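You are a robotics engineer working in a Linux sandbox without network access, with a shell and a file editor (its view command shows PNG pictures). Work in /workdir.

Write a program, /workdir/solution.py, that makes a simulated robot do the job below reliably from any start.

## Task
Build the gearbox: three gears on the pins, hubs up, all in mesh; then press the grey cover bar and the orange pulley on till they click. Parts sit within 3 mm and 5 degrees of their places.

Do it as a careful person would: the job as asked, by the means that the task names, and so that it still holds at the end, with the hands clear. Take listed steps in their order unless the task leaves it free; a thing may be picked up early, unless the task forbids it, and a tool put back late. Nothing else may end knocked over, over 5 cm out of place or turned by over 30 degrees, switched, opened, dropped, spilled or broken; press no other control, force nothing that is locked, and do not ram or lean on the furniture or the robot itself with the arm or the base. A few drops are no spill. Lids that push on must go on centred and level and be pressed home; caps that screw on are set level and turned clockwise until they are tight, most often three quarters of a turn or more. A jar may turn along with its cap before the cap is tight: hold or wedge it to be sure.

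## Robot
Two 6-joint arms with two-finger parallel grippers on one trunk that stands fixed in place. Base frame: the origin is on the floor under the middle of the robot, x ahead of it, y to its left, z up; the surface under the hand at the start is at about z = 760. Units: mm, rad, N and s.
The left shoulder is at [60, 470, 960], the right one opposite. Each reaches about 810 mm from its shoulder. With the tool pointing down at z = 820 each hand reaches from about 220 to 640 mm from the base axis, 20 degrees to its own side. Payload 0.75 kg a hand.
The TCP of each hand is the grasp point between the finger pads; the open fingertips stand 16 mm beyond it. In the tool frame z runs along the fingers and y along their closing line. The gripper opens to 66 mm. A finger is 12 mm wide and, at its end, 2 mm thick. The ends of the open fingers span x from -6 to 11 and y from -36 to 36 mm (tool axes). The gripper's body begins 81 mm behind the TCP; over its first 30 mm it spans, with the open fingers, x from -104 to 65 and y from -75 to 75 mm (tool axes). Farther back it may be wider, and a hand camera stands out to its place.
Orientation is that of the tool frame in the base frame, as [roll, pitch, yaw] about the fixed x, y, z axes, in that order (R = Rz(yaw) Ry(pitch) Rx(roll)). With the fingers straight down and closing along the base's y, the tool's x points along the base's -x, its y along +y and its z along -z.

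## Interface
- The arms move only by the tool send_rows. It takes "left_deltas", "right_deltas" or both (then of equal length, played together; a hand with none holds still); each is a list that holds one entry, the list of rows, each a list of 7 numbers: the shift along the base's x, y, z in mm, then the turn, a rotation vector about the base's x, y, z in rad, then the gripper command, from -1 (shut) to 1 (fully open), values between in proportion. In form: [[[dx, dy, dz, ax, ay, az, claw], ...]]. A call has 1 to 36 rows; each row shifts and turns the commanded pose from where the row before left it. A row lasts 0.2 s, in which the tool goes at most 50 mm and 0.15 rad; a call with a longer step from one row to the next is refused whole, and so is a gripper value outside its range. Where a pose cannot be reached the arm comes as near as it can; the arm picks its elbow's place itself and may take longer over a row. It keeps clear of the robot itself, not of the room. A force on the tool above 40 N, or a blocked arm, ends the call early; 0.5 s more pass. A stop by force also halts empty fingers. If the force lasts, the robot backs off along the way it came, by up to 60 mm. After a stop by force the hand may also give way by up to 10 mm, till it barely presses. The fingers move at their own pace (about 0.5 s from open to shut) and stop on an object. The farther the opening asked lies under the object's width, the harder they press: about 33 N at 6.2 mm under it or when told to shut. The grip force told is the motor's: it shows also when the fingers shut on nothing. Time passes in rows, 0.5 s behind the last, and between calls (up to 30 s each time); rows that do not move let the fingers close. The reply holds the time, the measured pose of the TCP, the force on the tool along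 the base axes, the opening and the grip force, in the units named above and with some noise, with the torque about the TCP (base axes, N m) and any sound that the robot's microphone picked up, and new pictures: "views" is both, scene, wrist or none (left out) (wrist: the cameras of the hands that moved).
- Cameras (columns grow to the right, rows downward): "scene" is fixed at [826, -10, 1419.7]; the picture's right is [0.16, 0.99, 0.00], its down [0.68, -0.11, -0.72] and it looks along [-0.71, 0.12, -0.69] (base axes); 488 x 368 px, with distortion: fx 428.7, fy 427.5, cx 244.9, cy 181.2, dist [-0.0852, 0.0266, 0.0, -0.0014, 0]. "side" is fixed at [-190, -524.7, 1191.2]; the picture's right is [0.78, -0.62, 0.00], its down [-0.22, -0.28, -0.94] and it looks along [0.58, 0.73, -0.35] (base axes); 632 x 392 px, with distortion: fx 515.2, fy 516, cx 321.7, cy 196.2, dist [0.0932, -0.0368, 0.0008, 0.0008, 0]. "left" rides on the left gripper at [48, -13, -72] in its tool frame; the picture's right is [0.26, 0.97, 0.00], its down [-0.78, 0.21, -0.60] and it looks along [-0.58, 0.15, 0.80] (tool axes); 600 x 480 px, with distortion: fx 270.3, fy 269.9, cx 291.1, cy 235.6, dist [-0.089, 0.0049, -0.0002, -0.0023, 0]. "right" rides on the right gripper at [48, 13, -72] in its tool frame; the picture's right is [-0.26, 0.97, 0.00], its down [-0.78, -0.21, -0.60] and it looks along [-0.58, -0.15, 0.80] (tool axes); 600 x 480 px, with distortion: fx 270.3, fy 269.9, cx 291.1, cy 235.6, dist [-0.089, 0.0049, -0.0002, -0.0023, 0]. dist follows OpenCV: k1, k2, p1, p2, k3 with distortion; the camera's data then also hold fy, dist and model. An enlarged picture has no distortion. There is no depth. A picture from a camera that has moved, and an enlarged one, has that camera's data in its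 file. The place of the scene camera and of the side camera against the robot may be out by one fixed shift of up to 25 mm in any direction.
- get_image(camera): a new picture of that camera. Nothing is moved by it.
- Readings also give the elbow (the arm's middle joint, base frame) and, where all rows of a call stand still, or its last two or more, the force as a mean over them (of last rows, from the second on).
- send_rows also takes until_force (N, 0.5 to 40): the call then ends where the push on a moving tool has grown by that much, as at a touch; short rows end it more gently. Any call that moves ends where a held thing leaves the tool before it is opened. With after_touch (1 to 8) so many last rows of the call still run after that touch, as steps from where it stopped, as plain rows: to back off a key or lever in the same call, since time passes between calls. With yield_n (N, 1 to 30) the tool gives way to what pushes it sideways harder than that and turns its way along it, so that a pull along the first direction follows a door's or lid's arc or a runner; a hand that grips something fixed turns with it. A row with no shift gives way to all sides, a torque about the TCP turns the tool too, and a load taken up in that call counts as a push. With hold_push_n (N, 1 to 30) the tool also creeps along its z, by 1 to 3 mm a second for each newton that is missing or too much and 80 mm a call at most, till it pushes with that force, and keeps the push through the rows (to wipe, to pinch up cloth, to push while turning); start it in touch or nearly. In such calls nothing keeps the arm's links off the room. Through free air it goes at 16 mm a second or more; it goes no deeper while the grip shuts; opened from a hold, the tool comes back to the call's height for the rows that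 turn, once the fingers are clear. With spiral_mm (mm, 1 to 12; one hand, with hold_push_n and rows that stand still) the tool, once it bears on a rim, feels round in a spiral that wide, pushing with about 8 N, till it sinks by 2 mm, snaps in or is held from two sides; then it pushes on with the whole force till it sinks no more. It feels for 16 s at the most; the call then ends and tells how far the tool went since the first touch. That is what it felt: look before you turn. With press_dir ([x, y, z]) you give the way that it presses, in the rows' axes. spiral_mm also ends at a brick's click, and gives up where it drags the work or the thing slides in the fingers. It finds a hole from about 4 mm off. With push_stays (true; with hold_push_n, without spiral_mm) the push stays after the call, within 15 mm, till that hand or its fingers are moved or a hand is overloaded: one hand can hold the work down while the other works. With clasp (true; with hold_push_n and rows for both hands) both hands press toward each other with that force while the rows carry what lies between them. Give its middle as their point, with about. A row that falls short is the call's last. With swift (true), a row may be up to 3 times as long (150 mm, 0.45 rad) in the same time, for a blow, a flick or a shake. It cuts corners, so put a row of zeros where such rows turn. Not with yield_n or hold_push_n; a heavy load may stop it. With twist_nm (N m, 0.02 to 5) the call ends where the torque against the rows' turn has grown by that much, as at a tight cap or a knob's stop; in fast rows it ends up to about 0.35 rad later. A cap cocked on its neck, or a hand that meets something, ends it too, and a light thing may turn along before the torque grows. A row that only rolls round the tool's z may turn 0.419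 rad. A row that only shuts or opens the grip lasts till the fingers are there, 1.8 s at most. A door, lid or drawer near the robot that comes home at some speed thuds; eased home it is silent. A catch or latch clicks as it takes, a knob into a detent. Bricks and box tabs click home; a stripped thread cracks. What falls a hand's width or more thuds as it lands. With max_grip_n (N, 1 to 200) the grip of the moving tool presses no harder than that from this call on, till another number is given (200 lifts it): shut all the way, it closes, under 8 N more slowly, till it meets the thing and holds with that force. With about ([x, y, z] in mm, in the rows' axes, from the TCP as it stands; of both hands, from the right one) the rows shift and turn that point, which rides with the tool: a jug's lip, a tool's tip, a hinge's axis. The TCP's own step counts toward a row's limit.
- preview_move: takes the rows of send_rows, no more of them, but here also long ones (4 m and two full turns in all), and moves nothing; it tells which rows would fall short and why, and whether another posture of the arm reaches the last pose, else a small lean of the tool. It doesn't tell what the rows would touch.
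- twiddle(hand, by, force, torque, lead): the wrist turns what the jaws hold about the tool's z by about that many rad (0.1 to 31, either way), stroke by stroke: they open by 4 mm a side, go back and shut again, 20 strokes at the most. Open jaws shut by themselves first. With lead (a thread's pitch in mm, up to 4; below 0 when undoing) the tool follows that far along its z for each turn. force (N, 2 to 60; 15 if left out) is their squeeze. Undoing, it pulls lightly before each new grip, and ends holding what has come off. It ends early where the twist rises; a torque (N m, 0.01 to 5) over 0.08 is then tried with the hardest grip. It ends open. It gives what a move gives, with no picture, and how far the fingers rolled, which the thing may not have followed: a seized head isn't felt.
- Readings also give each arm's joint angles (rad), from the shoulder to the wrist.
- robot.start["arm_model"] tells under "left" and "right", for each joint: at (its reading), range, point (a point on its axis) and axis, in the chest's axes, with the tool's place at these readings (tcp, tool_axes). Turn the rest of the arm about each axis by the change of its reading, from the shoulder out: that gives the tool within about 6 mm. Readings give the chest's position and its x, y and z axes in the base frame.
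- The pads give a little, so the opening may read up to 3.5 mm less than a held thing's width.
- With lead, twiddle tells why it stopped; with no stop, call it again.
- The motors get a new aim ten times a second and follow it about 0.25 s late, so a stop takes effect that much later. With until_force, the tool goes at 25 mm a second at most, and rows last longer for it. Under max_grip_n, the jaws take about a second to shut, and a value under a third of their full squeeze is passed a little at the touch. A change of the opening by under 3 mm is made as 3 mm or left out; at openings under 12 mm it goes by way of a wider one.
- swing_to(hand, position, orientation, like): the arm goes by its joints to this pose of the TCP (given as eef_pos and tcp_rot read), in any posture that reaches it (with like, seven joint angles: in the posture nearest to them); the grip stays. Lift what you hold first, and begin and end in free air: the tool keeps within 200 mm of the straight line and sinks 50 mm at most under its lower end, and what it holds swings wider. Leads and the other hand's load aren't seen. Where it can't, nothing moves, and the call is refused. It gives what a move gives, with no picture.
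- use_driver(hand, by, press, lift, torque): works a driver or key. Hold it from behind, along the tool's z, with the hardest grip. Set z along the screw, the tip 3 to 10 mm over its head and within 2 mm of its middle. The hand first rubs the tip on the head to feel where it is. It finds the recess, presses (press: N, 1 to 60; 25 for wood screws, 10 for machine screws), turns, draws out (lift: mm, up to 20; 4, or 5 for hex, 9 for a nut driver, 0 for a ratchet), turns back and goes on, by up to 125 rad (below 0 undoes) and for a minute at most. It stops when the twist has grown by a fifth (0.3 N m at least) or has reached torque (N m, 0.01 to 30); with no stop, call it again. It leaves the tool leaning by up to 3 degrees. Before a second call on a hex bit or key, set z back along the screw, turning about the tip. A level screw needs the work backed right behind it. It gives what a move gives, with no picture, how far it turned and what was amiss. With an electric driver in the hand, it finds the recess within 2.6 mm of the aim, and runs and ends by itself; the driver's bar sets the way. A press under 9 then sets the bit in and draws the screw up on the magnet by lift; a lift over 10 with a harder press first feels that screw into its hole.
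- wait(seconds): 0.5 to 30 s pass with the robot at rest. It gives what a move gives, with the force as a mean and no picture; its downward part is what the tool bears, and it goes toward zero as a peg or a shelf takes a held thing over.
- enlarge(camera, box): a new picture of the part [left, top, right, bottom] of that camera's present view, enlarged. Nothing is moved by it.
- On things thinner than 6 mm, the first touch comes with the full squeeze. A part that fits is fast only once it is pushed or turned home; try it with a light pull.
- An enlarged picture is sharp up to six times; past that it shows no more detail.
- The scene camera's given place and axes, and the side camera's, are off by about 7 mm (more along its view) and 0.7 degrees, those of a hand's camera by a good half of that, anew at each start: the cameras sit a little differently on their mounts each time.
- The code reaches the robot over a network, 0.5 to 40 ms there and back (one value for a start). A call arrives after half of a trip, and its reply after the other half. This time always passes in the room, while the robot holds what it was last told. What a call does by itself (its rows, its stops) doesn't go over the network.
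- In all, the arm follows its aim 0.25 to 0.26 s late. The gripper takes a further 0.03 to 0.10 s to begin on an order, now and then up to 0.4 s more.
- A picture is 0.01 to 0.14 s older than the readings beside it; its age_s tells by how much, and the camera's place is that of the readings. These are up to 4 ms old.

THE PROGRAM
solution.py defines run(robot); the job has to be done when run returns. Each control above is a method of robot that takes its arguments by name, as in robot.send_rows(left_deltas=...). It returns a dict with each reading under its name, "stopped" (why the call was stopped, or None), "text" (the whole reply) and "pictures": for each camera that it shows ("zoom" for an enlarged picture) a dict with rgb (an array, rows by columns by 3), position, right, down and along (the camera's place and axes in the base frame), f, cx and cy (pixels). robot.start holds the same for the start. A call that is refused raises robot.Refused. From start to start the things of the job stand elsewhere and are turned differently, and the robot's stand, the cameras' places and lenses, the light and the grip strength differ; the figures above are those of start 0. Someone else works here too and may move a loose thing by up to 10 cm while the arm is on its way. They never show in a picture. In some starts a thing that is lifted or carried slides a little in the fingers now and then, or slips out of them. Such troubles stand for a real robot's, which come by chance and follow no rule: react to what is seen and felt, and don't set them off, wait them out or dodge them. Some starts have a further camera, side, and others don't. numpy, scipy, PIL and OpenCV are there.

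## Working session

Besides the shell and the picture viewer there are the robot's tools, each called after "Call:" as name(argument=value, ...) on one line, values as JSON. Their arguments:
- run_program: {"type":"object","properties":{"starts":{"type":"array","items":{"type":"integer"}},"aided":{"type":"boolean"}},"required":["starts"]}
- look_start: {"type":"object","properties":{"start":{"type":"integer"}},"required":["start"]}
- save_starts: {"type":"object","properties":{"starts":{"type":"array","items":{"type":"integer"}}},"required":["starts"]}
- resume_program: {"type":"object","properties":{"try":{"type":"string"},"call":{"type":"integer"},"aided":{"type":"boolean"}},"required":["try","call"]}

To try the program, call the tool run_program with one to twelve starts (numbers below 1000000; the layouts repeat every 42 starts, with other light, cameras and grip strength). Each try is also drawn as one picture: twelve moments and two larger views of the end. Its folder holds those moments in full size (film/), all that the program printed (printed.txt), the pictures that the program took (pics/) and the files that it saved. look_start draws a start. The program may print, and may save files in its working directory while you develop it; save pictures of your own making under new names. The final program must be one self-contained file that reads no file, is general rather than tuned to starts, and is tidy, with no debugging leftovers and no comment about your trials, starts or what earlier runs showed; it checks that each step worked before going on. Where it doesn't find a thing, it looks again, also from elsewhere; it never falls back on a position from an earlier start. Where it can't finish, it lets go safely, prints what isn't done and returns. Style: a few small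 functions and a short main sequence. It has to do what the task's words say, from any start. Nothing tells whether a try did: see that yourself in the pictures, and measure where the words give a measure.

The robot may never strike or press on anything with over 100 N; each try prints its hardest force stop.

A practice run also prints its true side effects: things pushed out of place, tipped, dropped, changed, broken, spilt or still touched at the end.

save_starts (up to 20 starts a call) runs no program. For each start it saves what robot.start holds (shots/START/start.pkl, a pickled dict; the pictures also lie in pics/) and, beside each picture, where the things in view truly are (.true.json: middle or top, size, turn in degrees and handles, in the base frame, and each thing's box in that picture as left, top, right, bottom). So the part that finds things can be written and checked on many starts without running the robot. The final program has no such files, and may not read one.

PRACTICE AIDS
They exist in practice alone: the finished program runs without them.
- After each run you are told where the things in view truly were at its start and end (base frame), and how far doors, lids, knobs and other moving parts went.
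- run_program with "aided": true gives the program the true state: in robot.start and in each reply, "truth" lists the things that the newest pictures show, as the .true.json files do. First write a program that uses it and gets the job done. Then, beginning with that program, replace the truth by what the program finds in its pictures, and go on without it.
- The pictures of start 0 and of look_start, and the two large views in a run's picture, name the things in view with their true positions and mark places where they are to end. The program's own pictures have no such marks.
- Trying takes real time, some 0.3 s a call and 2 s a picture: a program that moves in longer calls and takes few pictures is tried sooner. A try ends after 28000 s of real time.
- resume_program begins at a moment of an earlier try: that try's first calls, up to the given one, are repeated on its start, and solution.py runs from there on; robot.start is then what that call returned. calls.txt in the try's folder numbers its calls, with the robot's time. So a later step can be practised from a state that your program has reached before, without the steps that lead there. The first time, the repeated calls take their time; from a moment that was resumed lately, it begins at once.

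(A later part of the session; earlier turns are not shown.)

```bash
cd /workdir && cat src/c_vision.py
```

```text
# ---------------------------------------------------------------- vision

SURE, LIKELY = 0.64, 0.52  # shares of a model's edges that agree with the picture


class View:
    """One picture without distortion, its camera's pose and the bodies that stand in the way."""

    def __init__(self, picture):
        self.f = np.array([picture['f'], picture.get('fy', picture['f'])])
        self.c = np.array([picture['cx'], picture['cy']])
        rgb = np.ascontiguousarray(picture['rgb'])
        if 'dist' in picture:
            K = np.array([[self.f[0], 0, self.c[0]], [0, self.f[1], self.c[1]], [0, 0, 1]])
            rgb = cv2.undistort(rgb, K, np.array(picture['dist'], float))
        self.image = cv2.GaussianBlur(rgb.astype(np.float32), (0, 0), 0.7)
        self.size = np.array(rgb.shape[1::-1])
        axes = Rotation.from_matrix(np.array([picture[k] for k in ('right', 'down', 'along')]).T)
        self.pose = pose(picture['position'], axes.as_rotvec())
        self.blockers = []

    @property
    def eye(self):
        return self.pose[:3, 3]

    def pixels(self, points):
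        local = apply(inv(self.pose), points)
        return local[..., :2] / np.maximum(local[..., 2:], 1) * self.f + self.c

    def colours(self, pixels):
        grid = pixels.reshape(len(pixels), -1, 2).clip(-9, 9999).astype(np.float32)
        found = cv2.remap(self.image, grid, None, cv2.INTER_LINEAR, borderMode=cv2.BORDER_REPLICATE)
        return found.reshape(pixels.shape[:-1] + (3,))

    def shows(self, points):
        pixels = self.pixels(points)
        inside = ((pixels > 3) & (pixels < self.size - 4)).all(-1)
        return inside & ~hidden(self.eye, points, self.blockers, 0.8)

    def grain(self, point):
        """The size of a pixel at this point, in mm."""
        return max(apply(inv(self.pose), point)[2], 20) / self.f[0]


def variant(view, shape, T, turn, depth=0.0, tilt=0.0):
    """T turned about its own axes, moved along the line of sight by a fraction of its distance, and tilted."""
    centre = apply(T, shape.middle)
    sight = centre - view.eye
    return pose(sight * depth) @ about(centre, unit(np.cross(sight, T[:3, 2])) * tilt) @ T @ about(shape.middle, turn)


def scan(view, shape, T, axes, span, step, options, count, face=None):
    """Slides the outline of the shape, or of this face of it, in each of its variants along the first two
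    axes, within span of T. Returns the best matches, each as its score, the shifted T and the variant's options."""
    plane = pose(apply(T, shape.middle), turn_of(axes))
    eye = apply(inv(plane), view.eye)
    outlines = [solid.corners for solid in shape.solids] if face is None else [face]
    places = [inv(plane) @ variant(view, shape, T, *option) for option in options]
    rays = [np.array([apply(place, corners) - eye for place in places]) for corners in outlines]
    polygons = [(eye - ray * eye[2] / ray[..., 2:])[..., :2].clip(-200, 200) / step for ray in rays]
    half = int(max(abs(polygon).max() for polygon in polygons)) + 4
    reach = (np.broadcast_to(span, 2) / step).astype(int)
    x, y = np.meshgrid(*[np.arange(-r - half, r + half + 1) * step for r in reach])
    points = apply(plane, np.dstack([x, y, 0 * x]))
    colours = cv2.GaussianBlur(view.colours(view.pixels(points)), (0, 0), 1.0)
    slope = np.array(np.gradient(colours @ shape.tint)) / (colours.mean(2) + 30)
    slope *= cv2.erode(view.shows(points).astype(np.uint8), np.ones((3, 3))) / (norm(slope, axis=0) + 0.03)
    inflow = -(np.gradient(slope[0], axis=0) + np.gradient(slope[1], axis=1)).astype(np.float32)
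    best, which = -np.ones(2 * reach[::-1] + 1), np.zeros(2 * reach[::-1] + 1, int)
    for i in range(len(options)):
        mask = np.zeros((2 * half + 1, 2 * half + 1), np.uint8)
        for polygon in polygons:
            corners = ((polygon[i] + half) * 16).astype(np.int32)
            cv2.fillPoly(mask, [cv2.convexHull(corners) if face is None else corners], 255, cv2.LINE_8, 4)
        mask = cv2.GaussianBlur(mask.astype(np.float32) / 255, (0, 0), 0.6)
        score = cv2.matchTemplate(inflow, mask, cv2.TM_CCORR) / (norm(np.gradient(mask), axis=0).sum() + 1)
        which[score > best] = i
        best = np.maximum(best, score)
    found = []
    for _ in range(count):
        row, col = np.unravel_index(best.argmax(), best.shape)
        shift = plane[:3, :2] @ ((col, row) - reach) * step
        found.append((best.max(), pose(shift) @ T, options[which[row, col]]))
        gap = 8 if step > 1 else 3
        best[max(row - gap, 0):row + gap + 1, max(col - gap, 0):col + gap + 1] = -1
    return found


def attitudes(shape):
    """Turns that lead from lying flat to roughly any way in which a fallen thing may lie."""
    if not shape.round:
        return [turn_of(pose(turn=(0, slope, 0)) @ pose(turn=(roll, 0, 0)))
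                for slope in (0, 0.3, -0.3) for roll in np.arange(-2, 4) * np.pi / 6]
    rings = ((0, 1), (0.7, 6), (1.3, 9)) + (((1.85, 9), (2.4, 6), (np.pi, 1)) if shape.teeth else ())
    return [tilt * flat(yaw=2 * np.pi * k / count)[:3, 0] for tilt, count in rings for k in range(count)]


def spot(camera, shape, T, span, swing=np.pi / 2, plausible=lambda guess: True, fallen=False):
    """Yields likely poses of a shape that lies level with T, within span and swing of it, the best first."""
    if shape.round:
        turns = attitudes(shape) if fallen else [0 * UP]
    else:
        turns = np.outer(np.arange(-swing, swing, 0.07), UP)
    options = list(itertools.product(turns, (-0.06, 0, 0.06)))
    view = camera.view()
    found = scan(view, shape, T, np.eye(4), span, 2.0 if shape.round else 3.0, options, 40)
    yield from itertools.islice(filter(plausible, (variant(view, shape, G, option[0]) for _, G, option in found)), 5)


def match(view, T, edges, reach):
    """For each edge point, the plane through the eye that holds the nearest like edge, and a weight."""
    points = apply(T, edges[:, :3])
    uv = view.pixels(points)
    along = unit(view.pixels(points + 0.1 * edges[:, 3:6] @ T[:3, :3].T) - uv)
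    out = along[:, ::-1] * (1, -1)
    out *= np.sign(((view.pixels(points + 0.1 * edges[:, 6:9] @ T[:3, :3].T) - uv) * out).sum(1))[:, None]
    k = int(reach / view.grain(points.mean(0))) + 2
    steps = np.arange(-k - 2.0, k + 3)
    strip = uv[:, None, None] + steps[:, None, None] * out[:, None, None] + np.c_[[-1, 0, 1]] * along[:, None, None]
    profile = view.colours(strip).mean(2)
    change = (profile[:, :-2] - profile[:, 2:]) / (profile.mean((1, 2), keepdims=True) + 60)
    cue = edges[:, None, 9:]
    answer = np.where(cue.any(2), (change * cue).sum(2), norm(change, axis=2) / 1.7)
    i = (answer[:, 1:-1] * (1 - 0.5 * (steps[2:-2] / k) ** 2)).argmax(1)
    before, peak, after = (answer[np.arange(len(i)), i + d] for d in range(3))
    offset = i - k + np.clip(0.5 * (before - after) / np.minimum(before - 2 * peak + after, -1e-6), -0.5, 0.5)
    seen = (uv + offset[:, None] * out - view.c) / view.f
    planes = unit(np.c_[out, -(out * seen).sum(1)]) @ view.pose[:3, :3].T
    return planes, np.clip((peak - 0.015) / 0.05, 0, 1) * (peak >= np.maximum(before, after))


def fit(view, edges_of, T, reaches, stiffness):
    """Draws the pose T onto the picture's edges, against a stiffness of its turn about each axis.
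    Returns it with the share of the edges that agree."""
    first, quality, hold = T, 0.0, np.r_[stiffness, [0.01] * 3]
    for k, reach in enumerate(reaches):
        if k % 3 == 0:
            edges = edges_of(apply(inv(T), view.eye))
            edges = edges[view.shows(apply(T, edges[:, :3]))]
        if len(edges) < 30:
            return T, 0.0
        planes, weight = match(view, T, edges, reach)
        grain = view.grain(T[:3, 3])
        for _ in range(4):
            points = apply(T, edges[:, :3])
            centre = points.mean(0)
            miss = (planes * (points - view.eye)).sum(1)
            w = weight / (1 + (miss / max(reach / 4, grain / 2)) ** 2)
            J = np.c_[np.cross(points - centre, planes) / 50, planes]
            drift = np.r_[50 * turn_of(T @ inv(first)), 0, 0, 0]
            d = -np.linalg.solve(J.T @ (J * w[:, None]) + np.diag(hold), J.T @ (w * miss) + hold * drift)
            T = pose(d[3:]) @ about(centre, d[:3] / 50) @ T
        quality = ((np.abs(miss) < 0.12 + 0.7 * grain) & (weight > 0.3)).sum() / (len(edges) + 5)
    strayed = norm(turn_of(T @ inv(first))) > 0.3 or norm(T[:3, 3] - first[:3, 3]) > 0.25 * norm(first[:3, 3] - view.eye)
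    return (first, 0.0) if strayed else (T, quality)


def best(results, enough=1.0):
    """The best of these pairs of a pose and its quality, or the first that is good enough."""
    found = None, -1.0
    for result in results:
        found = max(found, result, key=lambda pair: pair[1])
        if found[1] > enough:
            break
    return found


def track(view, shape, T, slack, steadiness=0.02):
    """Refines a pose that is known to within slack (mm); steadiness is the trust in its tilt."""
    reaches = [r for r in (8, 6, 4, 3, 2, 1.5, 1) if r <= slack] + [0.7, 0.5, 0.3]
    return fit(view, shape.edges, T, reaches, (steadiness, steadiness, 0.02))


def hunt(view, shape, T, span, steadiness=0.02):
    """Refines the pose of a long thing that may be out by span (mm) across the line of sight."""
    shifts = itertools.product(np.arange(-span, span + 1, 7), repeat=2)
    rough = best(track(view, shape, pose(view.pose[:3, :2] @ shift) @ T, 6, max(steadiness, 0.2)) for shift in shifts)
    return best([rough] + [track(view, shape, rough[0] @ flat(x), 3, steadiness) for x in (-5, 0, 5)])


def measure(view, shape, T):
    """Refines a rough pose, which may be off by some mm and, for a long thing, end for end."""
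    if not shape.round:
        return best((best(hunt(view, shape, variant(view, shape, T, yaw * UP, depth), 7) for yaw in (0, np.pi))
                     for depth in (0, 0.06, -0.06)), SURE)
    yaws, step, face = [0], 0.6, None
    if shape.teeth:
        corners = tooth_outline(shape.teeth)
        yaws, step = np.arange(4) * np.pi / 2 / shape.teeth, 0.35
        face = np.c_[corners.real, corners.imag, shape.face * (apply(inv(T), view.eye)[2] > 0) + 0 * corners.real]
    options = list(itertools.product(np.outer(yaws, UP), np.arange(-0.09, 0.1, 0.03), (-0.06, 0, 0.06)))
    return best(track(view, shape, variant(view, shape, G, *option), 1 if shape.teeth else 1.5)
                for _, G, option in scan(view, shape, T, view.pose, 7, step, options, 3, face))


def orient(view, shape, T):
    """Measures a fallen thing near T, trying out every way in which it may lie."""
    centre, guesses = apply(T, shape.middle), []
    for turn in attitudes(shape):
        G = flat(*centre, yaw_of(T)) @ pose(turn=turn) @ pose(-shape.middle)
        for span, spread in ((15, 0.25), (5, 0.12), (3, 0.06)):
            sways = np.array(list(itertools.product((-spread, 0, spread), repeat=2)))
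            turns = sways @ (np.eye(3)[:2] if shape.round else np.diag([0, 0.5, 0.3])[1:])
            options = list(itertools.product(turns, (-spread / 3, 0, spread / 3)))
            score, G, option = scan(view, shape, G, view.pose, span, 1.0 if shape.round else 1.5, options, 1)[0]
            G = variant(view, shape, G, *option)
        guesses.append((score, G))
    distinct = []
    for _, G in sorted(guesses, key=lambda guess: -guess[0]):
        if all(G[:3, 2] @ other[:3, 2] < 0.99 for other in distinct):
            distinct.append(G)
    return best((measure(view, shape, G) for G in distinct[:9]), 0.9)


def find(camera, shape, *guesses, fallen=False):
    """Looks closely at these lists of guesses in turn; returns the shape's pose or None."""
    refine, margin = (orient, 22) if fallen else (measure, 14)
    T, quality = best((refine(camera.zoom(apply(guess, shape.corners), margin), shape, guess)
                       for guess in itertools.chain(*guesses)), SURE)
    return T if quality > LIKELY else None


def resting(shape, T):
    """A roughly measured pose, set level if it nearly is, and on the bench unless it lies on something else."""
    if T[2, 2] < 0 and not shape.teeth:
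        T = T @ about(shape.middle, (np.pi, 0, 0))
    if tilt_of(T) < 0.1:
        T = upright(T)
    gap = apply(T, shape.corners)[:, 2].min() - TABLE
    return raised(T, -gap) if gap < 18 else T


def follow(view, shape, T, steadiness=0.02):
    """The pose of a thing that was at T a moment ago."""
    found = track(view, shape, T, 1.5, steadiness)
    if found[1] < 0.68:
        found = best([found, measure(view, shape, T) if shape.round else hunt(view, shape, T, 14, steadiness)])
    if found[1] < 0.45:
        raise Trouble(f'the {shape.name} is not where it was')
    return found[0]


class BenchMap:
    """Where a view shows the bare bench, and how its near edge runs."""

    def __init__(self, view):
        y, x = np.meshgrid(np.arange(-450.0, 450, 3), np.arange(120.0, 650, 3))
        points = np.dstack([x, y, TABLE + 0 * x])
        colours = cv2.GaussianBlur(view.colours(view.pixels(points)), (0, 0), 1.0)
        light = colours.mean(2)
        hue = colours / (light[..., None] + 1)
        middle = (abs(x - 400) < 90) & (abs(y) < 250)
        bare = view.shows(points) & (light > 0.5 * np.median(light[middle]))
        bare &= norm(hue - np.median(hue[middle], axis=0), axis=2) < 0.2
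        bare = cv2.morphologyEx(bare.astype(np.uint8), cv2.MORPH_OPEN, np.ones((9, 9)))
        _, patches = cv2.connectedComponents(bare)
        bare &= patches == np.bincount(patches[bare > 0], minlength=1).argmax()
        self.slope, self.edge = siegelslopes(x[bare.argmax(0), 0][50:250], y[0, 50:250])
        self.gaps = 3 * cv2.distanceTransform(bare, cv2.DIST_L2, 5)

    def inside(self, T):
        """How far a pose lies behind the near edge."""
        return T[0, 3] - self.edge - self.slope * T[1, 3]

    def room(self, points):
        """How far these points are from anything that is not bare bench."""
        cells = ((points[:, :2] - (120, -450)) / 3).clip(0, np.array(self.gaps.shape) - 1).astype(int)
        return self.gaps[cells[:, 0], cells[:, 1]].min()
```

```bash
cd /workdir && cat src/d_arm.py src/e_plan.py
```

```text
# ---------------------------------------------------------------- arms

def aim(position, yaw, lean):
    """The hand's pose with its camera behind it as it faces yaw, the fingertips leaning ahead."""
    return pose(position, (0, 0, yaw)) @ pose(turn=(0, np.pi - lean, 0))


def heading(T):
    return np.arctan2(-T[0, 1] - T[1, 0], T[1, 1] - T[0, 0])


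def lean_of(T):
    return np.arcsin(flat(yaw=heading(T))[:3, 0] @ T[:3, 2])


def difference(A, B):
    """The shift and the turn that take A to B."""
    return np.r_[B[:3, 3] - A[:3, 3], turn_of(B @ inv(A))]


def nudged(T, change):
    return pose(change[:3]) @ about(T[:3, 3], change[3:]) @ T


def between(A, B, count):
    """So many even steps from A, the last of which is B."""
    return [nudged(A, difference(A, B) * k / count) for k in range(1, count + 1)]


class Camera:
    """A camera that stands fixed, `shift` away from where it is said to be."""

    def __init__(self, robot, name):
        self.robot, self.name = robot, name
        self.first = robot.start['pictures'][name]
        self.lens = View(self.first)
        self.shift = np.zeros(3)

    def place(self):
        return pose(self.shift) @ self.lens.pose

    def develop(self, picture):
        view = View(picture)
        view.pose = pose(self.shift) @ view.pose
        return view

    def view(self):
        return self.develop(self.robot.get_image(camera=self.name)['pictures'][self.name])

    def zoom(self, points, margin):
        """An enlarged view of these points."""
        local = apply(inv(self.place()), points)
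        xy = (local[:, :2] / np.maximum(local[:, 2:], 10)).clip(-1.3, 1.3)
        uv = xy * (1 + self.first.get('dist', [0])[0] * (xy ** 2).sum(1, keepdims=True)) * self.lens.f + self.lens.c
        pad = margin * self.lens.f[0] / max(local[:, 2].mean(), 50)
        low = np.clip(uv.min(0) - pad, 0, self.lens.size - 60)
        high = np.clip(uv.max(0) + pad, low + 59, self.lens.size - 1)
        reply = self.robot.enlarge(camera=self.name, box=[int(v) for v in (*low, *high)])
        return self.develop(reply['pictures']['zoom'])


class Hand(Camera):
    """An arm with its gripper and camera.

    The readings are out by `skew` and `lift`, which the pictures reveal. The soft joints come to
    rest off their command by `slack`. `load` is the part that is held, at `held` in the hand's frame.
    """

    def __init__(self, robot, name):
        super().__init__(robot, name)
        self.shoulder = np.add(robot.start['chest position'], robot.start['arm_model'][name]['point'][1])
        self.side = np.sign(self.shoulder[1])
        self.tip = pose((3.5, 0, 16.5))
        self.skew, self.lift, self.slack = np.zeros(3), 0.0, np.zeros(6)
        self.load = self.held = None
        self.claw, self.clicks = 1.0, 0
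        self.read(robot.start)
        self.command = self.tool
        self.mount = inv(self.tool) @ self.lens.pose

    def read(self, reply):
        turn = Rotation.from_euler('xyz', reply[self.name + '_tcp_rot']).as_rotvec()
        self.tool = pose(reply[self.name + '_eef_pos'], turn)
        self.width = reply[self.name + '_width']
        self.force = np.array(reply[self.name + '_contact_force'])
        self.clicks += any(sound in (reply.get('heard') or '') for sound in ('snap', 'click'))
        return reply

    @property
    def pose(self):
        return nudged(self.tool @ self.tip, (0, 0, self.lift, *self.skew))

    def place(self):
        return self.pose @ inv(self.tip) @ self.mount

    def bodies(self):
        return [(self.pose, fingers(self.width) + [GRIPPER])]

    def develop(self, picture):
        view = View(picture)
        self.tool = view.pose @ inv(self.mount)
        view.pose = self.place()
        view.blockers = self.blockers(self.pose)
        return view

    def blockers(self, T):
        return [(T, fingers(self.width))] + ([(T @ self.held, self.load.solids)] if self.load else [])

    def unseen(self, T, marks, bodies=()):
        """The share of these points that the camera would not show with the hand at T."""
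        view = copy.copy(self.lens)
        view.pose, view.blockers = T @ inv(self.tip) @ self.mount, self.blockers(T) + list(bodies)
        return 1 - view.shows(marks).mean()

    def calibrate(self, shape, T, known):
        """Corrects the readings so that a thing seen at T has its known turn and height; returns its new pose."""
        seen = inv(self.pose) @ T
        turn = np.cross(T[:3, 2], known[:3, 2]) + UP * (0 if shape.round else wrap(yaw_of(known) - yaw_of(T), np.pi))
        self.skew = turn_of(pose(turn=turn) @ pose(turn=self.skew))
        self.lift += (known - self.pose @ seen)[2, 3]
        return self.pose @ seen

    def locate(self, shape, T):
        """Finds a thing that should be near T and corrects the readings by it."""
        found = find(self, shape, [T], spot(self, shape, T, 50, 0.21))
        if found is None:
            raise Trouble(f'the {shape.name} is not where it was')
        return self.calibrate(shape, found, T)

    def bearing(self, point):
        return np.arctan2(*(point - self.shoulder)[1::-1])

    def command_for(self, goal):
        return nudged(goal, self.slack - (0, 0, self.lift, *self.skew)) @ inv(self.tip)

    def send(self, rows, **manner):
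        for first in range(0, len(rows), 36):
            part = [[float(v) for v in (*row, self.claw)] for row in rows[first:first + 36]]
            reply = self.read(self.robot.send_rows(**{self.name + '_deltas': [part]}, **manner))
            if reply['stopped'] or 'out of reach' in reply['text']:
                self.command = self.command_for(self.pose)
                break
        if self.load and (self.width < 4 or 'left the tool' in reply['text']):
            part, self.load = self.load, None
            raise Trouble(f'the {part.name} is not in the hand')
        return reply

    def move(self, *goals, step=None):
        """Goes through these poses in straight lines, by at most step (mm) a row; gently with a load."""
        return self.steer([self.command_for(goal) for goal in goals], step or (8.0 if self.load else 30.0))

    def rise(self, height, step=8.0):
        """Goes straight up or down from the last command."""
        return self.steer([raised(self.command, height)], step)

    def steer(self, commands, step):
        rows = []
        for goal in commands:
            change = difference(self.command, goal)
            for left in range(int(max(norm(change[:3]) / step, norm(change[3:]) / min(step / 120, 0.12))) + 1, 0, -1):
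                row = difference(self.command, goal) / left
                rows.append(np.r_[row[:3].round(1), np.radians(np.degrees(row[3:]).round(2))])
                self.command = nudged(self.command, rows[-1])
        return self.send(rows)

    def open(self, width):
        self.claw = float(np.clip(width / 33 - 1, -1, 1))
        return self.send([np.zeros(6)] * 2)

    def push(self, force, shift=(0, 0, 0), **manner):
        self.send([np.r_[shift, 0, 0, 0] / 12] * 12, hold_push_n=force, press_dir=[0, 0, -1], **manner)

    def ease(self):
        """Takes off what is left of a push."""
        for _ in range(8):
            if self.force[2] < 6:
                break
            self.rise(0.6 * self.force[2], 4)
        self.command = self.command_for(self.pose)

    def learn(self, goal, gain=1.0):
        """Takes in how far the hand has come to rest from the goal that it was sent to."""
        self.slack += gain * difference(self.pose, goal)

    def land(self, goal, height=20.0):
        """Comes down on the goal with every joint turning slowly and the same way each time, so
        that the joints' friction leaves the same offset and a correction carries over."""
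        over = raised(goal, height)
        ahead = flat(yaw=self.bearing(goal[:3, 3]))[:3, 0]
        aside = about(self.shoulder, 0.025 * UP) @ pose(-14 * ahead) @ over
        aside = about(apply(aside, (0, 0, -216)), -0.03 * (ahead + UP)) @ aside
        return self.move(over, over, aside, aside, *between(aside, over, 10), *between(over, goal, 10))

    def settle(self, goal, look, heights, tolerance, clear=20.0):
        """Lands at these heights over the goal, which look() measures anew each time, until it is on it."""
        for height in heights:
            self.land(raised(goal, height), clear)
            self.learn(raised(goal, height), 1.0 if height else 0.75)
            goal = look()
            miss = (abs(inv(goal) @ self.pose)[:3, 3] / tolerance).max()
            log('settle', height, (inv(goal) @ self.pose)[:3, 3].round(1), self.force)
            if miss < 1:
                break
        if miss > 2:
            raise Trouble(f'the {self.name} hand does not settle')

    def travel(self, goal, height=TABLE + 115):
        """Goes up, across and down to the goal, rolling the way that the wrist can."""
        start = raised(self.pose, max(height - self.pose[2, 3], 0))
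        end = raised(goal, max(height - goal[2, 3], 0))
        roll = [wrap(heading(T) - self.bearing(T[:3, 3])) for T in (start, end)]
        swing = roll[1] - roll[0] + self.bearing(end[:3, 3]) - self.bearing(start[:3, 3])
        path = between(start, about(end[:3, 3], -swing * UP) @ end, 6)
        return self.move(start, start, *[about(T[:3, 3], swing * k / 6 * UP) @ T for k, T in enumerate(path, 1)], goal)

    def park(self, y=370):
        x, z, lean = (310, TABLE + 75, max(lean_of(self.pose), 0)) if self.load else (260, 980, 0)
        goal = aim((x, y * self.side, z), -0.5 * self.side, lean)
        if norm(difference(self.pose, goal)[:3]) > 30:
            self.travel(goal)

    def effort(self, T, reach=582):
        """How awkward this pose is for the arm; infinite where it is out of reach."""
        wrist = apply(T, (0, 0, -216))
        span, bearing = norm(wrist - self.shoulder), self.bearing(wrist)
        if not 200 < span < reach:
            return np.inf
        slope = np.arcsin((wrist - self.shoulder)[2] / span) - np.arccos((span ** 2 + 300 ** 2 - 306 ** 2) / (600 * span))
        bend = np.arccos(flat(yaw=bearing)[:3, 0] @ T[:3, 2] * np.cos(slope) + T[2, 2] * np.sin(slope))
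        roll = abs(wrap(heading(T) - self.bearing(T[:3, 3])))
        if not 0.35 < bend < 2.0 or roll > 2.5:
            return np.inf
        return max(span - 535, 0) / 20 + max(span - 565, 0) / 4 + 0.5 * roll + 2 * np.arccos(-T[2, 2].clip(-1, 1))

    def find_fingertips(self):
        """Measures where the camera sees the open fingers, against more backgrounds if need be."""
        self.open(66)
        brightest = 0
        for y in (370, 290, 450, 210):
            self.park(y)
            view = self.view()
            view.image = brightest = np.maximum(brightest, view.image)
            view.blockers = []
            starts = [self.pose @ pose((x, 0, z)) for x, z in itertools.product((0, -5, 5), (0, -7, 7))]
            fits = [fit(view, lambda eye: finger_edges(eye, self.width), T, (8, 6, 4, 3, 2, 1, 1), [1e6] * 3) for T in starts]
            T, quality = best(fits)
            if quality > 0.85:
                break
        if quality < 0.6:
            raise Trouble(f'the {self.name} camera does not show the fingers')
        self.tip = self.tip @ pose((inv(self.pose) @ T)[:3, 3])
        log('fingers', y, round(quality, 2), self.tip[:3, 3].round(1))

    def grip(self, part, T):
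        """Shuts on the part at T, which comes to the middle between the fingers."""
        self.load, self.held = part, inv(self.pose) @ T
        self.held[1, 3] = 0
        self.open(0)

    def let_go(self, by):
        self.load = None
        self.open(self.width + by)

    def set_down(self, goal):
        """Lays the load on the bench with the hand at the goal."""
        self.travel(raised(goal, 60))
        self.land(raised(goal, 25))
        self.learn(raised(goal, 25))
        self.move(raised(goal, -6), step=2)
        log('down', show(self.pose @ self.held), self.force)
        self.ease()
        self.let_go(16)
        self.steer([self.command @ flat(z=-45)], 8)

    def see_load(self):
        """Measures anew where the held part sits between the fingers."""
        view = self.zoom(apply(self.pose @ self.held, self.load.corners), 5)
        view.blockers.pop()
        self.held = inv(self.pose) @ follow(view, self.load, self.pose @ self.held)

    def carrying(self, T, facing):
        """The hand's pose that has its load at T; a round load is turned so that the hand faces as asked."""
        goal = T @ inv(self.held)
        return about(T[:3, 3], UP * wrap(facing - heading(goal))) @ goal if self.load.round else goal

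    def placing(self, T, bodies=None):
        """The least effort of having the load at T, and the way that the hand then faces."""
        goals = [self.carrying(T, self.bearing(T[:3, 3]) + turn) for turn in TURNS]
        return min((self.effort(goal, 595) + crowding(self.load, T, goal, bodies, self.width), heading(goal)) for goal in goals)

    def laying(self, spot, bodies):
        """The least effort of setting the load down on this spot, the hand's pose for it and the load's tilt."""
        ways = [(np.inf, None, None)]
        for tilt, lay in lays(self.load, self.held, self.width + 16):
            effort, facing = self.placing(spot @ lay, bodies)
            ways.append((effort + 6 * tilt, self.carrying(spot @ lay, facing), tilt))
        return easiest(ways)


# ---------------------------------------------------------------- planning

Grasp = namedtuple('Grasp', 'effort hand lean facing')
TURNS = np.array([0, 0.5, -0.5, 1, -1, 1.5, -1.5])
AWKWARD = 6.0
LEANS = (-0.2, -0.1, 0.0, 0.1, 0.2, 0.3, 0.4, 0.5)


def easiest(ways):
    """Of these ways, each a tuple that begins with its effort, the one with the least."""
    return min(ways, key=lambda way: way[0])


def grasp_pose(part, T, lean, facing):
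    """The hand's pose on a level part at T: round its hub or its sides, just above the surface below."""
    if not part.round:
        facing += wrap(yaw_of(T) - facing, np.pi)
    return aim(T[:3, 3] + UP * (1.5 + 5 * abs(np.sin(lean)) + part.ledge), facing, lean)


@lru_cache(None)
def hand_points(width):
    """Points on the fingers, the camera and the gripper's body, in the hand's frame."""
    rods = [np.linspace(low, high, 12) for f in fingers(width) for low, high in zip(f.corners[:4], f.corners[4:])]
    rods += [(rods[k] + rods[k + 2]) / 2 for k in (0, 1, 4, 5)]
    camera = itertools.product((30, 45, 62), range(-40, 41, 10), [-75])
    body = itertools.product(range(-107, 63, 13), range(-75, 76, 15), [-97])
    return np.vstack(rods + [list(camera), list(body)])


@lru_cache(None)
def footprint(part):
    """Points round the part where it lies flat."""
    if part.round:
        return part.solids[0].corners[::2]
    return np.array(list(itertools.product(range(-80, 81, 16), (-12, 12), [0])))


def clearance(points, bodies):
    return min((solid.distance(apply(inv(T), points)).min() for T, solids in bodies for solid in solids), default=np.inf)


def crowding(part, T, goal, bodies, width):
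    """The effort that the bodies add with the hand at the goal on a part at T; infinite where they would be hit.
    With None for them the part is on its seat, among the tips of the other pins and the posts."""
    if bodies is None:
        tips = apply(inv(part.seat), Base.tips)
        jaws = Solid(np.vstack([finger.corners for finger in fingers(part.grip + 8)]))
        return max(5 - clearance(apply(T, tips[abs(tips[:, 0]) > 9]), [(goal, [jaws])]), 0) / 3
    gap = clearance(apply(goal, hand_points(round(width) + 16)), bodies)
    return max(18 - gap, 0) / 4 if gap > 3 else np.inf


def grasps(hand, part, T, lean, bodies):
    """The ways in which a hand with this lean can be on a part at T, clear of the bodies."""
    if part.round:
        facings = hand.bearing(T[:3, 3]) + TURNS
    else:
        facings = yaw_of(T) + np.array([0, np.pi])
    found = []
    for facing in facings:
        goal = grasp_pose(part, T, lean, facing)
        effort = hand.effort(goal)
        if effort < np.inf:
            effort += crowding(part, T, goal, bodies, part.grip)
        found.append(Grasp(effort, hand, lean, facing))
    return found


def best_carry(hands, part, start, end, bodies, seated):
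    """The easiest way for one hand to take a part from start to end: its effort and both grasps."""
    ways = []
    for hand, lean in itertools.product(hands, LEANS):
        lasts = grasps(hand, part, end, lean, None if seated else bodies)
        if min(grasp.effort for grasp in lasts) < np.inf:
            firsts = grasps(hand, part, start, lean, bodies)
            pairs = itertools.product(firsts, lasts) if part.round else zip(firsts, lasts)
            ways += [(first.effort + last.effort, first, last) for first, last in pairs]
    return easiest(ways + [(np.inf, None, None)])


@lru_cache(None)
def holds(part):
    """All the ways of gripping a fallen part: the hand's pose in the part's frame, and the opening for it."""
    found, angles = [], np.arange(24) * np.pi / 12
    for (frame, width), yaw, pitch in itertools.product(part.spans, angles[::1 if part.round else 12], angles):
        found.append((frame @ flat(yaw=yaw) @ pose(turn=(0, pitch, 0)) @ flat(z=3), width + 12))
    return found


def lowest(T, width):
    """The height of the lowest point of a hand at T, with a margin that grows from its fingertips to its body."""
    points = hand_points(round(width))
    return (apply(T, points)[:, 2] + 0.2 * points[:, 2]).min()


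def lays(part, held, width):
    """The flattest ways of setting a held part down on the plane z = 0, each as its tilt and its pose."""
    start = pose(turn=(np.pi * (held[2, 2] > 0 and not part.teeth), 0, 0)) @ pose(-part.middle)
    axis = unit(np.cross(UP, (start @ inv(held))[:3, 2]))
    found = []
    for tilt in np.arange(0, 2.7, 0.15):
        T = pose(turn=tilt * axis) @ start
        T = raised(T, -apply(T, part.corners)[:, 2].min())
        if lowest(T @ inv(held), width) > -4:
            found.append((tilt, T))
    return found[:4]


def edge_on(shape, T, goal):
    """The effort that it adds if the camera of a hand at the goal sees too little of a round thing's face."""
    sight = unit(apply(goal, (45, 0, -88)) - T[:3, 3])
    return 25 * max(0.5 - abs(sight @ T[:3, 2]), 0) * shape.round


def best_hold(hands, part, T, bodies):
    """The easiest way of taking a fallen part from above so that it can be laid flatter: effort, hand, pose, opening."""
    ways = [(np.inf, None, None, None)]
    for hold, width in holds(part):
        goal = T @ hold
        effort, hand = easiest((hand.effort(goal), hand) for hand in hands)
        if effort < np.inf and goal[2, 2] < -0.6 and lowest(goal, width) > TABLE - 1.5:
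            swept = np.vstack([apply(raised(goal, height), hand_points(width)) for height in (0, 7, 18, 32)])
            gap = clearance(swept, bodies) if clearance(swept, [(T, part.solids)]) > 0.5 else 0
            for tilt, _ in lays(part, inv(hold), width)[:gap > 1.5]:
                aside = norm(hold[:2, 3]) / 20
                ways.append((effort + 6 * tilt + max(10 - gap, 0) + aside + edge_on(part, T, goal), hand, goal, width))
    return easiest(ways)


def viewpoint(hand, shape, T, lean, facing):
    """Where the hand, with this lean and facing, has a near and full view of a thing at T."""
    ways = []
    for x, y, back in itertools.product((-15, 5, 25, 45), range(-120, 121, 30), range(90, 251, 20)):
        goal = aim(T[:3, 3] + UP * shape.face, facing, lean) @ pose((x, y, -back))
        if goal[2, 3] > TABLE + 115:
            cost = min(hand.effort(goal, 595), 20) + back / 50 + abs(y) / 100 + edge_on(shape, T, goal)
            ways.append((cost + 14 * hand.unseen(goal, apply(T, shape.marks)), goal))
    return easiest(ways)[1]


def lookout_pose(hand, origin, bodies):
    """Where the hand has a near view of both ends of the base from the side, well clear of the bodies."""
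    target, points = apply(origin, (0, 0, 55)), hand_points(66)
    marks = apply(origin, list(itertools.product((-90, -60, 60, 90), (-30, 30), (25, 65, 105))))
    ways = []
    for turn, lean, x, back in itertools.product(np.arange(-5, 6) / 5, (0.4, 0.55, 0.7), (-10, 15), range(150, 331, 30)):
        goal = aim(target, hand.bearing(target) + turn, lean) @ pose((x, 0, -back))
        effort = hand.effort(goal)
        if effort < np.inf and clearance(apply(goal, points), bodies + [STAND]) > 45:
            askew = np.cos(heading(goal) - yaw_of(origin)) ** 2
            ways.append((effort + back / 40 + 3 * askew + 12 * hand.unseen(goal, marks, bodies), goal))
    if not ways:
        raise Trouble('the other hand cannot get a view of the base')
    return easiest(ways)[1]
```

```bash
cd /workdir && cat src/f_task.py
```

```text
# ---------------------------------------------------------------- the job

class Job:
    """The robot's hands and cameras, and where the things were last seen. The `loose` parts lie
    where they were found; the one that is `astray` has been taken up and may be anywhere since."""

    def __init__(self, robot):
        self.troubles = Trouble, robot.Refused
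        self.scene = Camera(robot, 'scene')
        self.hands = [Hand(robot, 'left'), Hand(robot, 'right')]
        self.base, self.origin = Base(), None
        self.loose, self.astray, self.bench, self.lookout = {}, None, None, None

    @property
    def holder(self):
        return next((hand for hand in self.hands if hand.load), None)

    @property
    def clicks(self):
        return sum(hand.clicks for hand in self.hands)

    def bodies(self, but):
        others = [(T, part.solids) for part, T in self.loose.items() if part is not but]
        return [STAND, (self.origin, self.base.solids)] + others

    def over(self, part):
        """The pose over its seat at which a part is lined up."""
        return self.origin @ raised(part.seat, 40)

    def other(self, hand):
        return next(other for other in self.hands if other is not hand)

    def park(self, but=None):
        self.lookout = None
        for hand in self.hands:
            if hand is not but:
                hand.park()

    def stance(self, point):
        """The empty hand that gets to this point most easily, with its lean and facing; the other makes way."""
        ways = [Grasp(hand.effort(aim(point, hand.bearing(point), lean)), hand, lean, hand.bearing(point))
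                for hand in self.hands if not hand.load for lean in LEANS[2:] + (0.65, 0.8)]
        effort, hand, lean, facing = easiest(ways)
        if effort == np.inf:
            raise Trouble('a place is out of reach')
        self.park(but=hand)
        hand.open(66)
        return hand, lean, facing

    # ---- looking

    def inspect(self, shape, T, hand, lean, facing):
        """Looks at a thing from close by and returns its pose as this hand measures it."""
        hand.travel(viewpoint(hand, shape, T, lean, facing))
        return hand.locate(shape, T)

    def seek(self, shape, last):
        """Looks for a thing with the scene camera, first where it was."""
        anywhere = spot(self.scene, shape, flat(400, 0, TABLE), (220, 400), plausible=lambda T: self.bench.inside(T) > 18)
        return find(self.scene, shape, [] if last is None else [last], anywhere)

    def search(self, shape, first=(), fallen=False):
        """Looks for a thing with the hands' cameras, at these poses first and then all over the bench."""
        for T in [*first, *(flat(x, y, TABLE) for y in (0, -160, 160, -320, 320) for x in (330, 480))]:
            with suppress(Trouble):
                hand, lean, facing = self.stance(T[:3, 3] + 90 * UP)
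                if fallen and norm((T - self.origin)[:2, 3]) < 130:
                    with suppress(Trouble):
                        self.origin = self.inspect(self.base, on_bench(self.origin), hand, lean, facing)
                hand.travel(viewpoint(hand, shape, T, lean, facing))
                found = find(hand, shape, spot(hand, shape, flat(*T[:3, 3]), 95, fallen=fallen), fallen=fallen)
                if found is not None:
                    log('found', shape.name, show(found), show(resting(shape, found)))
                    return resting(shape, found)
        raise Trouble(f'the {shape.name} is nowhere to be seen')

    def seek_fallen(self, part):
        """Finds a part however it lies: roughly with the scene camera, or else near the base, then from close by."""
        guesses = spot(self.scene, part, flat(400, 0, TABLE + 10), (220, 400), plausible=lambda T: self.bench.inside(T) > 0, fallen=True)
        seen = find(self.scene, part, guesses, fallen=True)
        log('fallen', None if seen is None else show(seen))
        return self.search(part, ([] if seen is None else [seen]) + [raised(self.origin, 40)], fallen=True)

    def align_scene(self, seen):
        """Corrects the scene camera's place by a close look at the base, which has to stand still meanwhile."""
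        close = self.inspect(self.base, self.origin, *self.stance(seen[:3, 3] + 90 * UP))
        self.park()
        again = self.seek(self.base, seen)
        if again is None or norm((again - seen)[:3, 3]) > 8:
            raise Trouble('the base does not stand still')
        self.scene.shift, self.origin = (close - seen)[:3, 3], on_bench(close)

    def survey(self):
        """Finds the base and the loose parts anew, with the arms out of the way."""
        self.park()
        self.bench = BenchMap(self.scene.view())
        found = self.seek(self.base, self.origin)
        if found is not None or not self.astray:  # a fallen part may cover the base
            self.origin = on_bench(self.search(self.base) if found is None else found)
        if found is not None and not self.scene.shift.any():
            self.align_scene(found)
            return self.survey()
        away = self.base.parts + (self.astray,)
        places = {part: self.seek(part, self.loose.get(part)) for part in PARTS if part not in away}
        self.loose = {part: on_bench(T) for part, T in places.items() if T is not None}
        log('survey', show(self.origin), *[None if T is None else T[:3, 3].round() for part, T in places.items()])

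    def post_lookout(self, hand):
        """Brings the other hand to where it sees the base under the part that this hand holds."""
        other = self.other(hand)
        other.open(66)
        other.travel(lookout_pose(other, self.origin, hand.bodies()))
        self.lookout = other, other.locate(self.base, on_bench(self.origin))

    def see_base(self, hand):
        self.origin = follow(hand.zoom(apply(self.origin, self.base.corners), 3), self.base, upright(self.origin), 2.7)

    def watch(self, hand):
        """Measures the held part and the base; returns how far the part is from its seat."""
        hand.see_load()
        T = hand.pose @ hand.held
        if self.lookout:
            other, origin = self.lookout
            across = origin @ inv(self.origin)
            view = other.zoom(np.vstack([apply(origin, self.base.corners), apply(across @ T, hand.load.corners)]), 8)
            view.blockers += [(across @ B, solids) for B, solids in hand.bodies()]
            seen = follow(view, hand.load, across @ T, 0.3)
            view.blockers.append((seen, hand.load.solids))
            self.lookout = other, follow(view, self.base, upright(origin), 2.7)
            self.origin = T @ inv(seen) @ self.lookout[1]
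        else:
            self.see_base(hand)
        log('watch', hand, self, inv(self.origin @ hand.load.seat) @ hand.pose @ hand.held)
        return (T - self.origin @ hand.load.seat)[:3, 3]

    def is_seated(self, part):
        """Looks whether the part sits on its seat. If so it counts as one with the base."""
        count = PARTS.index(part)
        self.base, whole = Base(PARTS[:count]), Base(PARTS[:count + 1])
        with suppress(Trouble):
            hand, lean, facing = self.stance(apply(self.origin @ part.seat, part.height * UP))
            self.origin = self.inspect(whole, on_bench(self.origin), hand, lean, facing)
            seat = self.origin @ part.seat
            T = follow(hand.zoom(apply(seat, part.corners), 14), part, seat)
            log('placed', part.name, show(inv(seat) @ T))
            if (abs(inv(seat) @ T)[:3, 3] < (2.5, 2.5, 3.5)).all() and tilt_of(inv(seat) @ T) < 0.08:
                self.base = whole
        return self.base is whole

    # ---- fetching

    def free_spots(self, part):
        """Poses in which the part could lie on the bare bench between the arms, well spread."""
        spots = []
        for x, y in itertools.product(range(250, 440, 15), range(-210, 211, 15)):
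            for yaw in [0] if part.round else np.arange(12) * np.pi / 6:
                T = flat(x, y, TABLE, yaw)
                points = apply(T, footprint(part))
                room = min(self.bench.room(points), 40)
                if room > 18:
                    spots.append((min(room, clearance(points, self.bodies(part)) - 12), T))
        chosen = []
        for room, T in sorted(spots, key=lambda spot: abs(spot[1][1, 3]) / 40 - spot[0]):
            if room > 12 and all(norm(T[:2, 3] - S[:2, 3]) > 50 or abs(wrap(yaw_of(T) - yaw_of(S))) > 0.3 for S in chosen):
                chosen.append(T)
        return chosen[:12 if part.round else 48]

    def onward(self, part, T):
        return best_carry(self.hands, part, T, self.over(part), self.bodies(part), True)

    def detour(self, part, T):
        """What it adds to the effort to lay the part down at T on its way."""
        return 2 + min(self.onward(part, T)[0], 50)

    def choose_grasp(self, part):
        """The grasp for taking a level part to its seat or, where that is awkward, to a better spot first; or None."""
        ways = [self.onward(part, self.loose[part])[:2]]
        for T in self.free_spots(part) if ways[0][0] > AWKWARD else ():
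            effort, grasp, _ = best_carry(self.hands, part, self.loose[part], T, self.bodies(part), False)
            if effort < np.inf:
                ways.append((effort + self.detour(part, T), grasp))
        effort, grasp = easiest(ways)
        return grasp if effort < np.inf else None

    def approach(self, hand, part, goal, width, clear):
        """Brings the hand down from the height clear to this pose on a loose part, following the part as it looks."""
        T = self.loose[part]
        offset = pose(-apply(T, part.middle)) @ goal
        log('plan', part.name, hand.name, round(lean_of(goal), 2), round(wrap(heading(goal) - hand.bearing(T[:3, 3])), 1), width)
        self.park(but=hand)
        hand.open(66)
        self.loose[part] = self.inspect(part, T, hand, lean_of(goal), heading(goal))

        def look():
            seen = follow(hand.zoom(apply(self.loose[part], part.corners), 8), part, self.loose[part])
            self.loose[part] = hand.calibrate(part, seen, T)
            return pose(apply(self.loose[part], part.middle)) @ offset

        hand.open(width)
        goal = pose(apply(self.loose[part], part.middle)) @ offset
        hand.settle(goal, look, (clear - 4, clear / 5, 0, 0, 0, 0), (1.5, 2.5, 1.3), clear)

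    def take(self, hand, part, goal, width, clear):
        self.approach(hand, part, goal, width, clear)
        self.astray = part
        hand.grip(part, self.loose.pop(part))
        hand.rise(clear)

    def pick(self, part):
        """Takes a loose part up as it is needed; tells if so. Where it lies too badly for that, it is put to rights."""
        T = self.loose[part]
        grasp = self.choose_grasp(part) if tilt_of(T) < 0.1 else None
        if grasp:
            self.take(grasp.hand, part, grasp_pose(part, T, grasp.lean, grasp.facing), part.grip + 16, part.height + 16)
            grasp.hand.see_load()
            return True
        effort, hand, goal, width = best_hold(self.hands, part, T, self.bodies(part))
        log('hold', effort)
        if effort < np.inf:
            self.take(hand, part, goal, width, 48)
            with suppress(Trouble):
                hand.see_load()
            self.deliver(hand, to_seat=False)
        else:
            self.drag(part)
        return False

    def drag(self, part):
        """Draws a part that leaves no room for the fingers into the open, with their shut tips on its top."""
        T, bodies = self.loose[part], self.bodies(part)
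        top = apply(T, part.corners)[:, 2].max() * UP + apply(T, part.middle) * (1, 1, 0)
        goals = [(hand, aim(top + 5 * UP, hand.bearing(top) + turn, lean))
                 for hand in self.hands for lean in LEANS for turn in TURNS]
        effort, hand, goal = easiest((hand.effort(goal) + crowding(part, T, goal, bodies, -16), hand, goal) for hand, goal in goals)
        if effort == np.inf:
            raise Trouble(f'the {part.name} is out of reach')

        def room(shift):
            gaps = [clearance(apply(pose(shift * share) @ T, footprint(part)), bodies) for share in (0.3, 0.6, 1)]
            return min(gaps[0] + 25, gaps[1] + 12, gaps[2], self.bench.inside(pose(shift) @ T), 45) - norm(shift) / 12

        shift = max((flat(yaw=k * np.pi / 8)[:3, 0] * length for k in range(16) for length in (20, 40, 65)), key=room)
        log('drag', shift, room(shift), room(shift * 0))
        self.approach(hand, part, goal, 0, 45)
        hand.rise(-6, 2)
        hand.push(6)
        hand.push(6, shift)
        hand.ease()
        hand.rise(45)

    def turn_over(self, giver):
        """Turns the held bar over: both hands roll on their sides, and the other takes it from the far face."""
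        taker = self.other(giver)
        taker.open(66)
        giver.travel(pose((380, 0, TABLE + 175), (-giver.side * np.pi / 2, 0, 0)) @ aim((0, 0, 0), 0, lean_of(giver.pose)))
        giver.see_load()
        T = giver.pose @ giver.held @ pose((0, 0, BAR.height), (np.pi, 0, 0))

        def goal():
            return T @ flat(yaw=0 if T[0, 0] > 0 else np.pi) @ aim((28, 0, -2), 0, 0.2)

        for back in (110, 60, 25, 0):
            taker.travel(goal() @ flat(z=-back))
            taker.learn(goal() @ flat(z=-back))
            seen = find(taker, BAR, [T @ flat(x, y) for x in (0, -18, 18) for y in (0, -18, 18)])
            if seen is None:
                raise Trouble('the other hand does not see the cover bar')
            T = seen
            log('take', back, show(inv(goal()) @ taker.pose), taker.force, giver.force)
        taker.grip(BAR, T)
        giver.load = None
        giver.open(66)
        giver.park()
        taker.see_load()

    def deliver(self, hand, to_seat=True):
        """Takes the held part to its seat or, where that is awkward, to a better spot; tells whether to its seat."""
        part = hand.load
        direct, facing = hand.placing(self.over(part)) if to_seat else (np.inf, None)
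        ways = [(direct, None, None)]
        for T in self.free_spots(part) if direct > AWKWARD else ():
            effort, goal, tilt = hand.laying(T, self.bodies(part))
            if effort < np.inf:
                ways.append((effort + self.detour(part, T), goal, tilt))
        effort, aside, tilt = easiest(ways)
        if effort == np.inf:
            raise Trouble(f'there is no place in reach for the {part.name}')
        if aside is None:
            self.set_on(hand, facing)
        else:
            log('lay', round(tilt, 2), round(lean_of(aside), 2), round(effort, 1))
            hand.set_down(aside)
            self.astray = part if tilt > 0.4 else None
        return aside is None

    # ---- fitting

    def set_on(self, hand, facing):
        """Lines the held part up over its pins, brings it down on them and lets go."""
        part, beside = hand.load, False
        clear = 8 + (BLUE.seat[2, 3] + BLUE.height - part.seat[2, 3] if part is BAR else part.entry)

        def goal_at(height):
            return hand.carrying(self.origin @ raised(part.seat, height), facing)

        def look():
            self.watch(hand)
            return goal_at(clear)

        self.origin = self.inspect(self.base, on_bench(self.origin), hand, lean_of(hand.pose), facing)
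        hand.travel(goal_at(clear + 20))
        if part is BAR:
            self.post_lookout(hand)
        for _ in range(6):
            if not beside:
                hand.settle(look(), look, (8, 0, 0, 0, 0), (1.3, 1.3, 3))
            hand.land(goal_at(part.entry - 5), clear - part.entry + 12)
            offset = self.watch(hand)
            beside = offset[2] > part.entry - 2 and norm(offset[:2]) > 1.15
            if beside:
                hand.slack[:2] -= 0.7 * offset[:2]
            elif self.lower(hand, offset) < part.entry - 8:
                hand.let_go(9 if part.teeth else 16)
                return hand.rise(40)
            hand.rise(clear - part.entry + 22)
        raise Trouble(f'the {part.name} does not find its pins')

    def lower(self, hand, offset):
        """Slides the part down its pins, feeling round where it bears on their tips; returns the gap that is left."""
        snags = 0
        while offset[2] > 3.5 and norm(offset[:2]) < 3.5 and snags < 3:
            gap = offset[2]
            if hand.force[2] < 6:
                hand.rise(-min(gap, 15), 2)
            elif snags == 0 or gap < hand.load.entry - 4:
                hand.push(8, yield_n=3)
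            else:
                hand.push(10, spiral_mm=4)
            offset = self.watch(hand)
            snags += offset[2] > gap - 1
        hand.ease()
        return offset[2]

    def press(self, part):
        """Presses the part down with the fingertips, one on either side of its hole; tells whether it clicked."""
        hand, lean, facing = self.stance(apply(self.origin @ part.seat, part.height * UP))

        def goal():
            return aim(apply(self.origin @ part.seat, (part.height + 8) * UP), facing, lean) @ pose((5 * lean, 0, 0))

        def look():
            self.see_base(hand)
            return goal()

        clicks = self.clicks
        hand.open(16 if part.round else 12)
        hand.travel(raised(goal(), 30))
        hand.settle(look(), look, (10, 0, 0, 0), (2, 2, 3))
        hand.rise(-8, 2)
        for force in (12, 20, 26, 30, 30, 30):
            if self.clicks == clicks:
                hand.push(force, yield_n=1)
                log('press', force, hand.force, hand.pose[:3, 3] - goal()[:3, 3])
        hand.ease()
        hand.rise(40)
        return self.clicks > clicks

    def attempt(self, part, clicks):
        """Goes on with a part from wherever it is now; returns True once it is on for good."""
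        self.survey()
        if not (self.holder or part in self.loose or self.is_seated(part)):
            self.loose[part] = self.seek_fallen(part)
        if part in self.loose and not self.pick(part):
            return False
        if self.holder:
            if not self.deliver(self.holder):
                return False
            if not self.is_seated(part):
                raise Trouble(f'the {part.name} is not on its seat')
        if part.teeth or self.clicks > clicks or self.press(part) or self.press(part):
            return True
        if part is BAR:  # its faces look alike, but it clicks on only one way up
            self.base, self.loose[part] = Base(PARTS[:3]), self.origin @ part.seat
            if self.pick(part):
                self.turn_over(self.holder)
                self.deliver(self.holder, to_seat=False)
        raise Trouble(f'the {part.name} does not click')

    def fit(self, part):
        """Fits one part. After a failed step it looks afresh; after every third it takes the part anew."""
        clicks, reasons = self.clicks, [f'the {part.name} cannot be brought to its seat']
        self.astray = None
        for number in range(1, 19):
            try:
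                if self.holder and number % 3 == 0:
                    self.deliver(self.holder, to_seat=False)
                if self.attempt(part, clicks):
                    return
            except self.troubles as trouble:
                reasons.append(str(trouble))
                log('trouble:', trouble)
            if reasons.count(reasons[-1]) > 4:
                break
        raise Trouble(reasons[-1])

    def finish(self):
        """Lays down what is still held and takes the hands clear."""
        if self.holder:
            with suppress(*self.troubles):
                self.deliver(self.holder, to_seat=False)
        self.park()


def run(robot):
    job = Job(robot)
    debug_start(robot, job)
    left = list(PARTS)
    try:
        for hand in job.hands:
            hand.find_fingertips()
        while left:
            job.fit(left[0])
            left.pop(0)
    except job.troubles as trouble:
        print(f'Not fitted: {", ".join(part.name for part in left)} ({trouble}).')
    job.finish()
```

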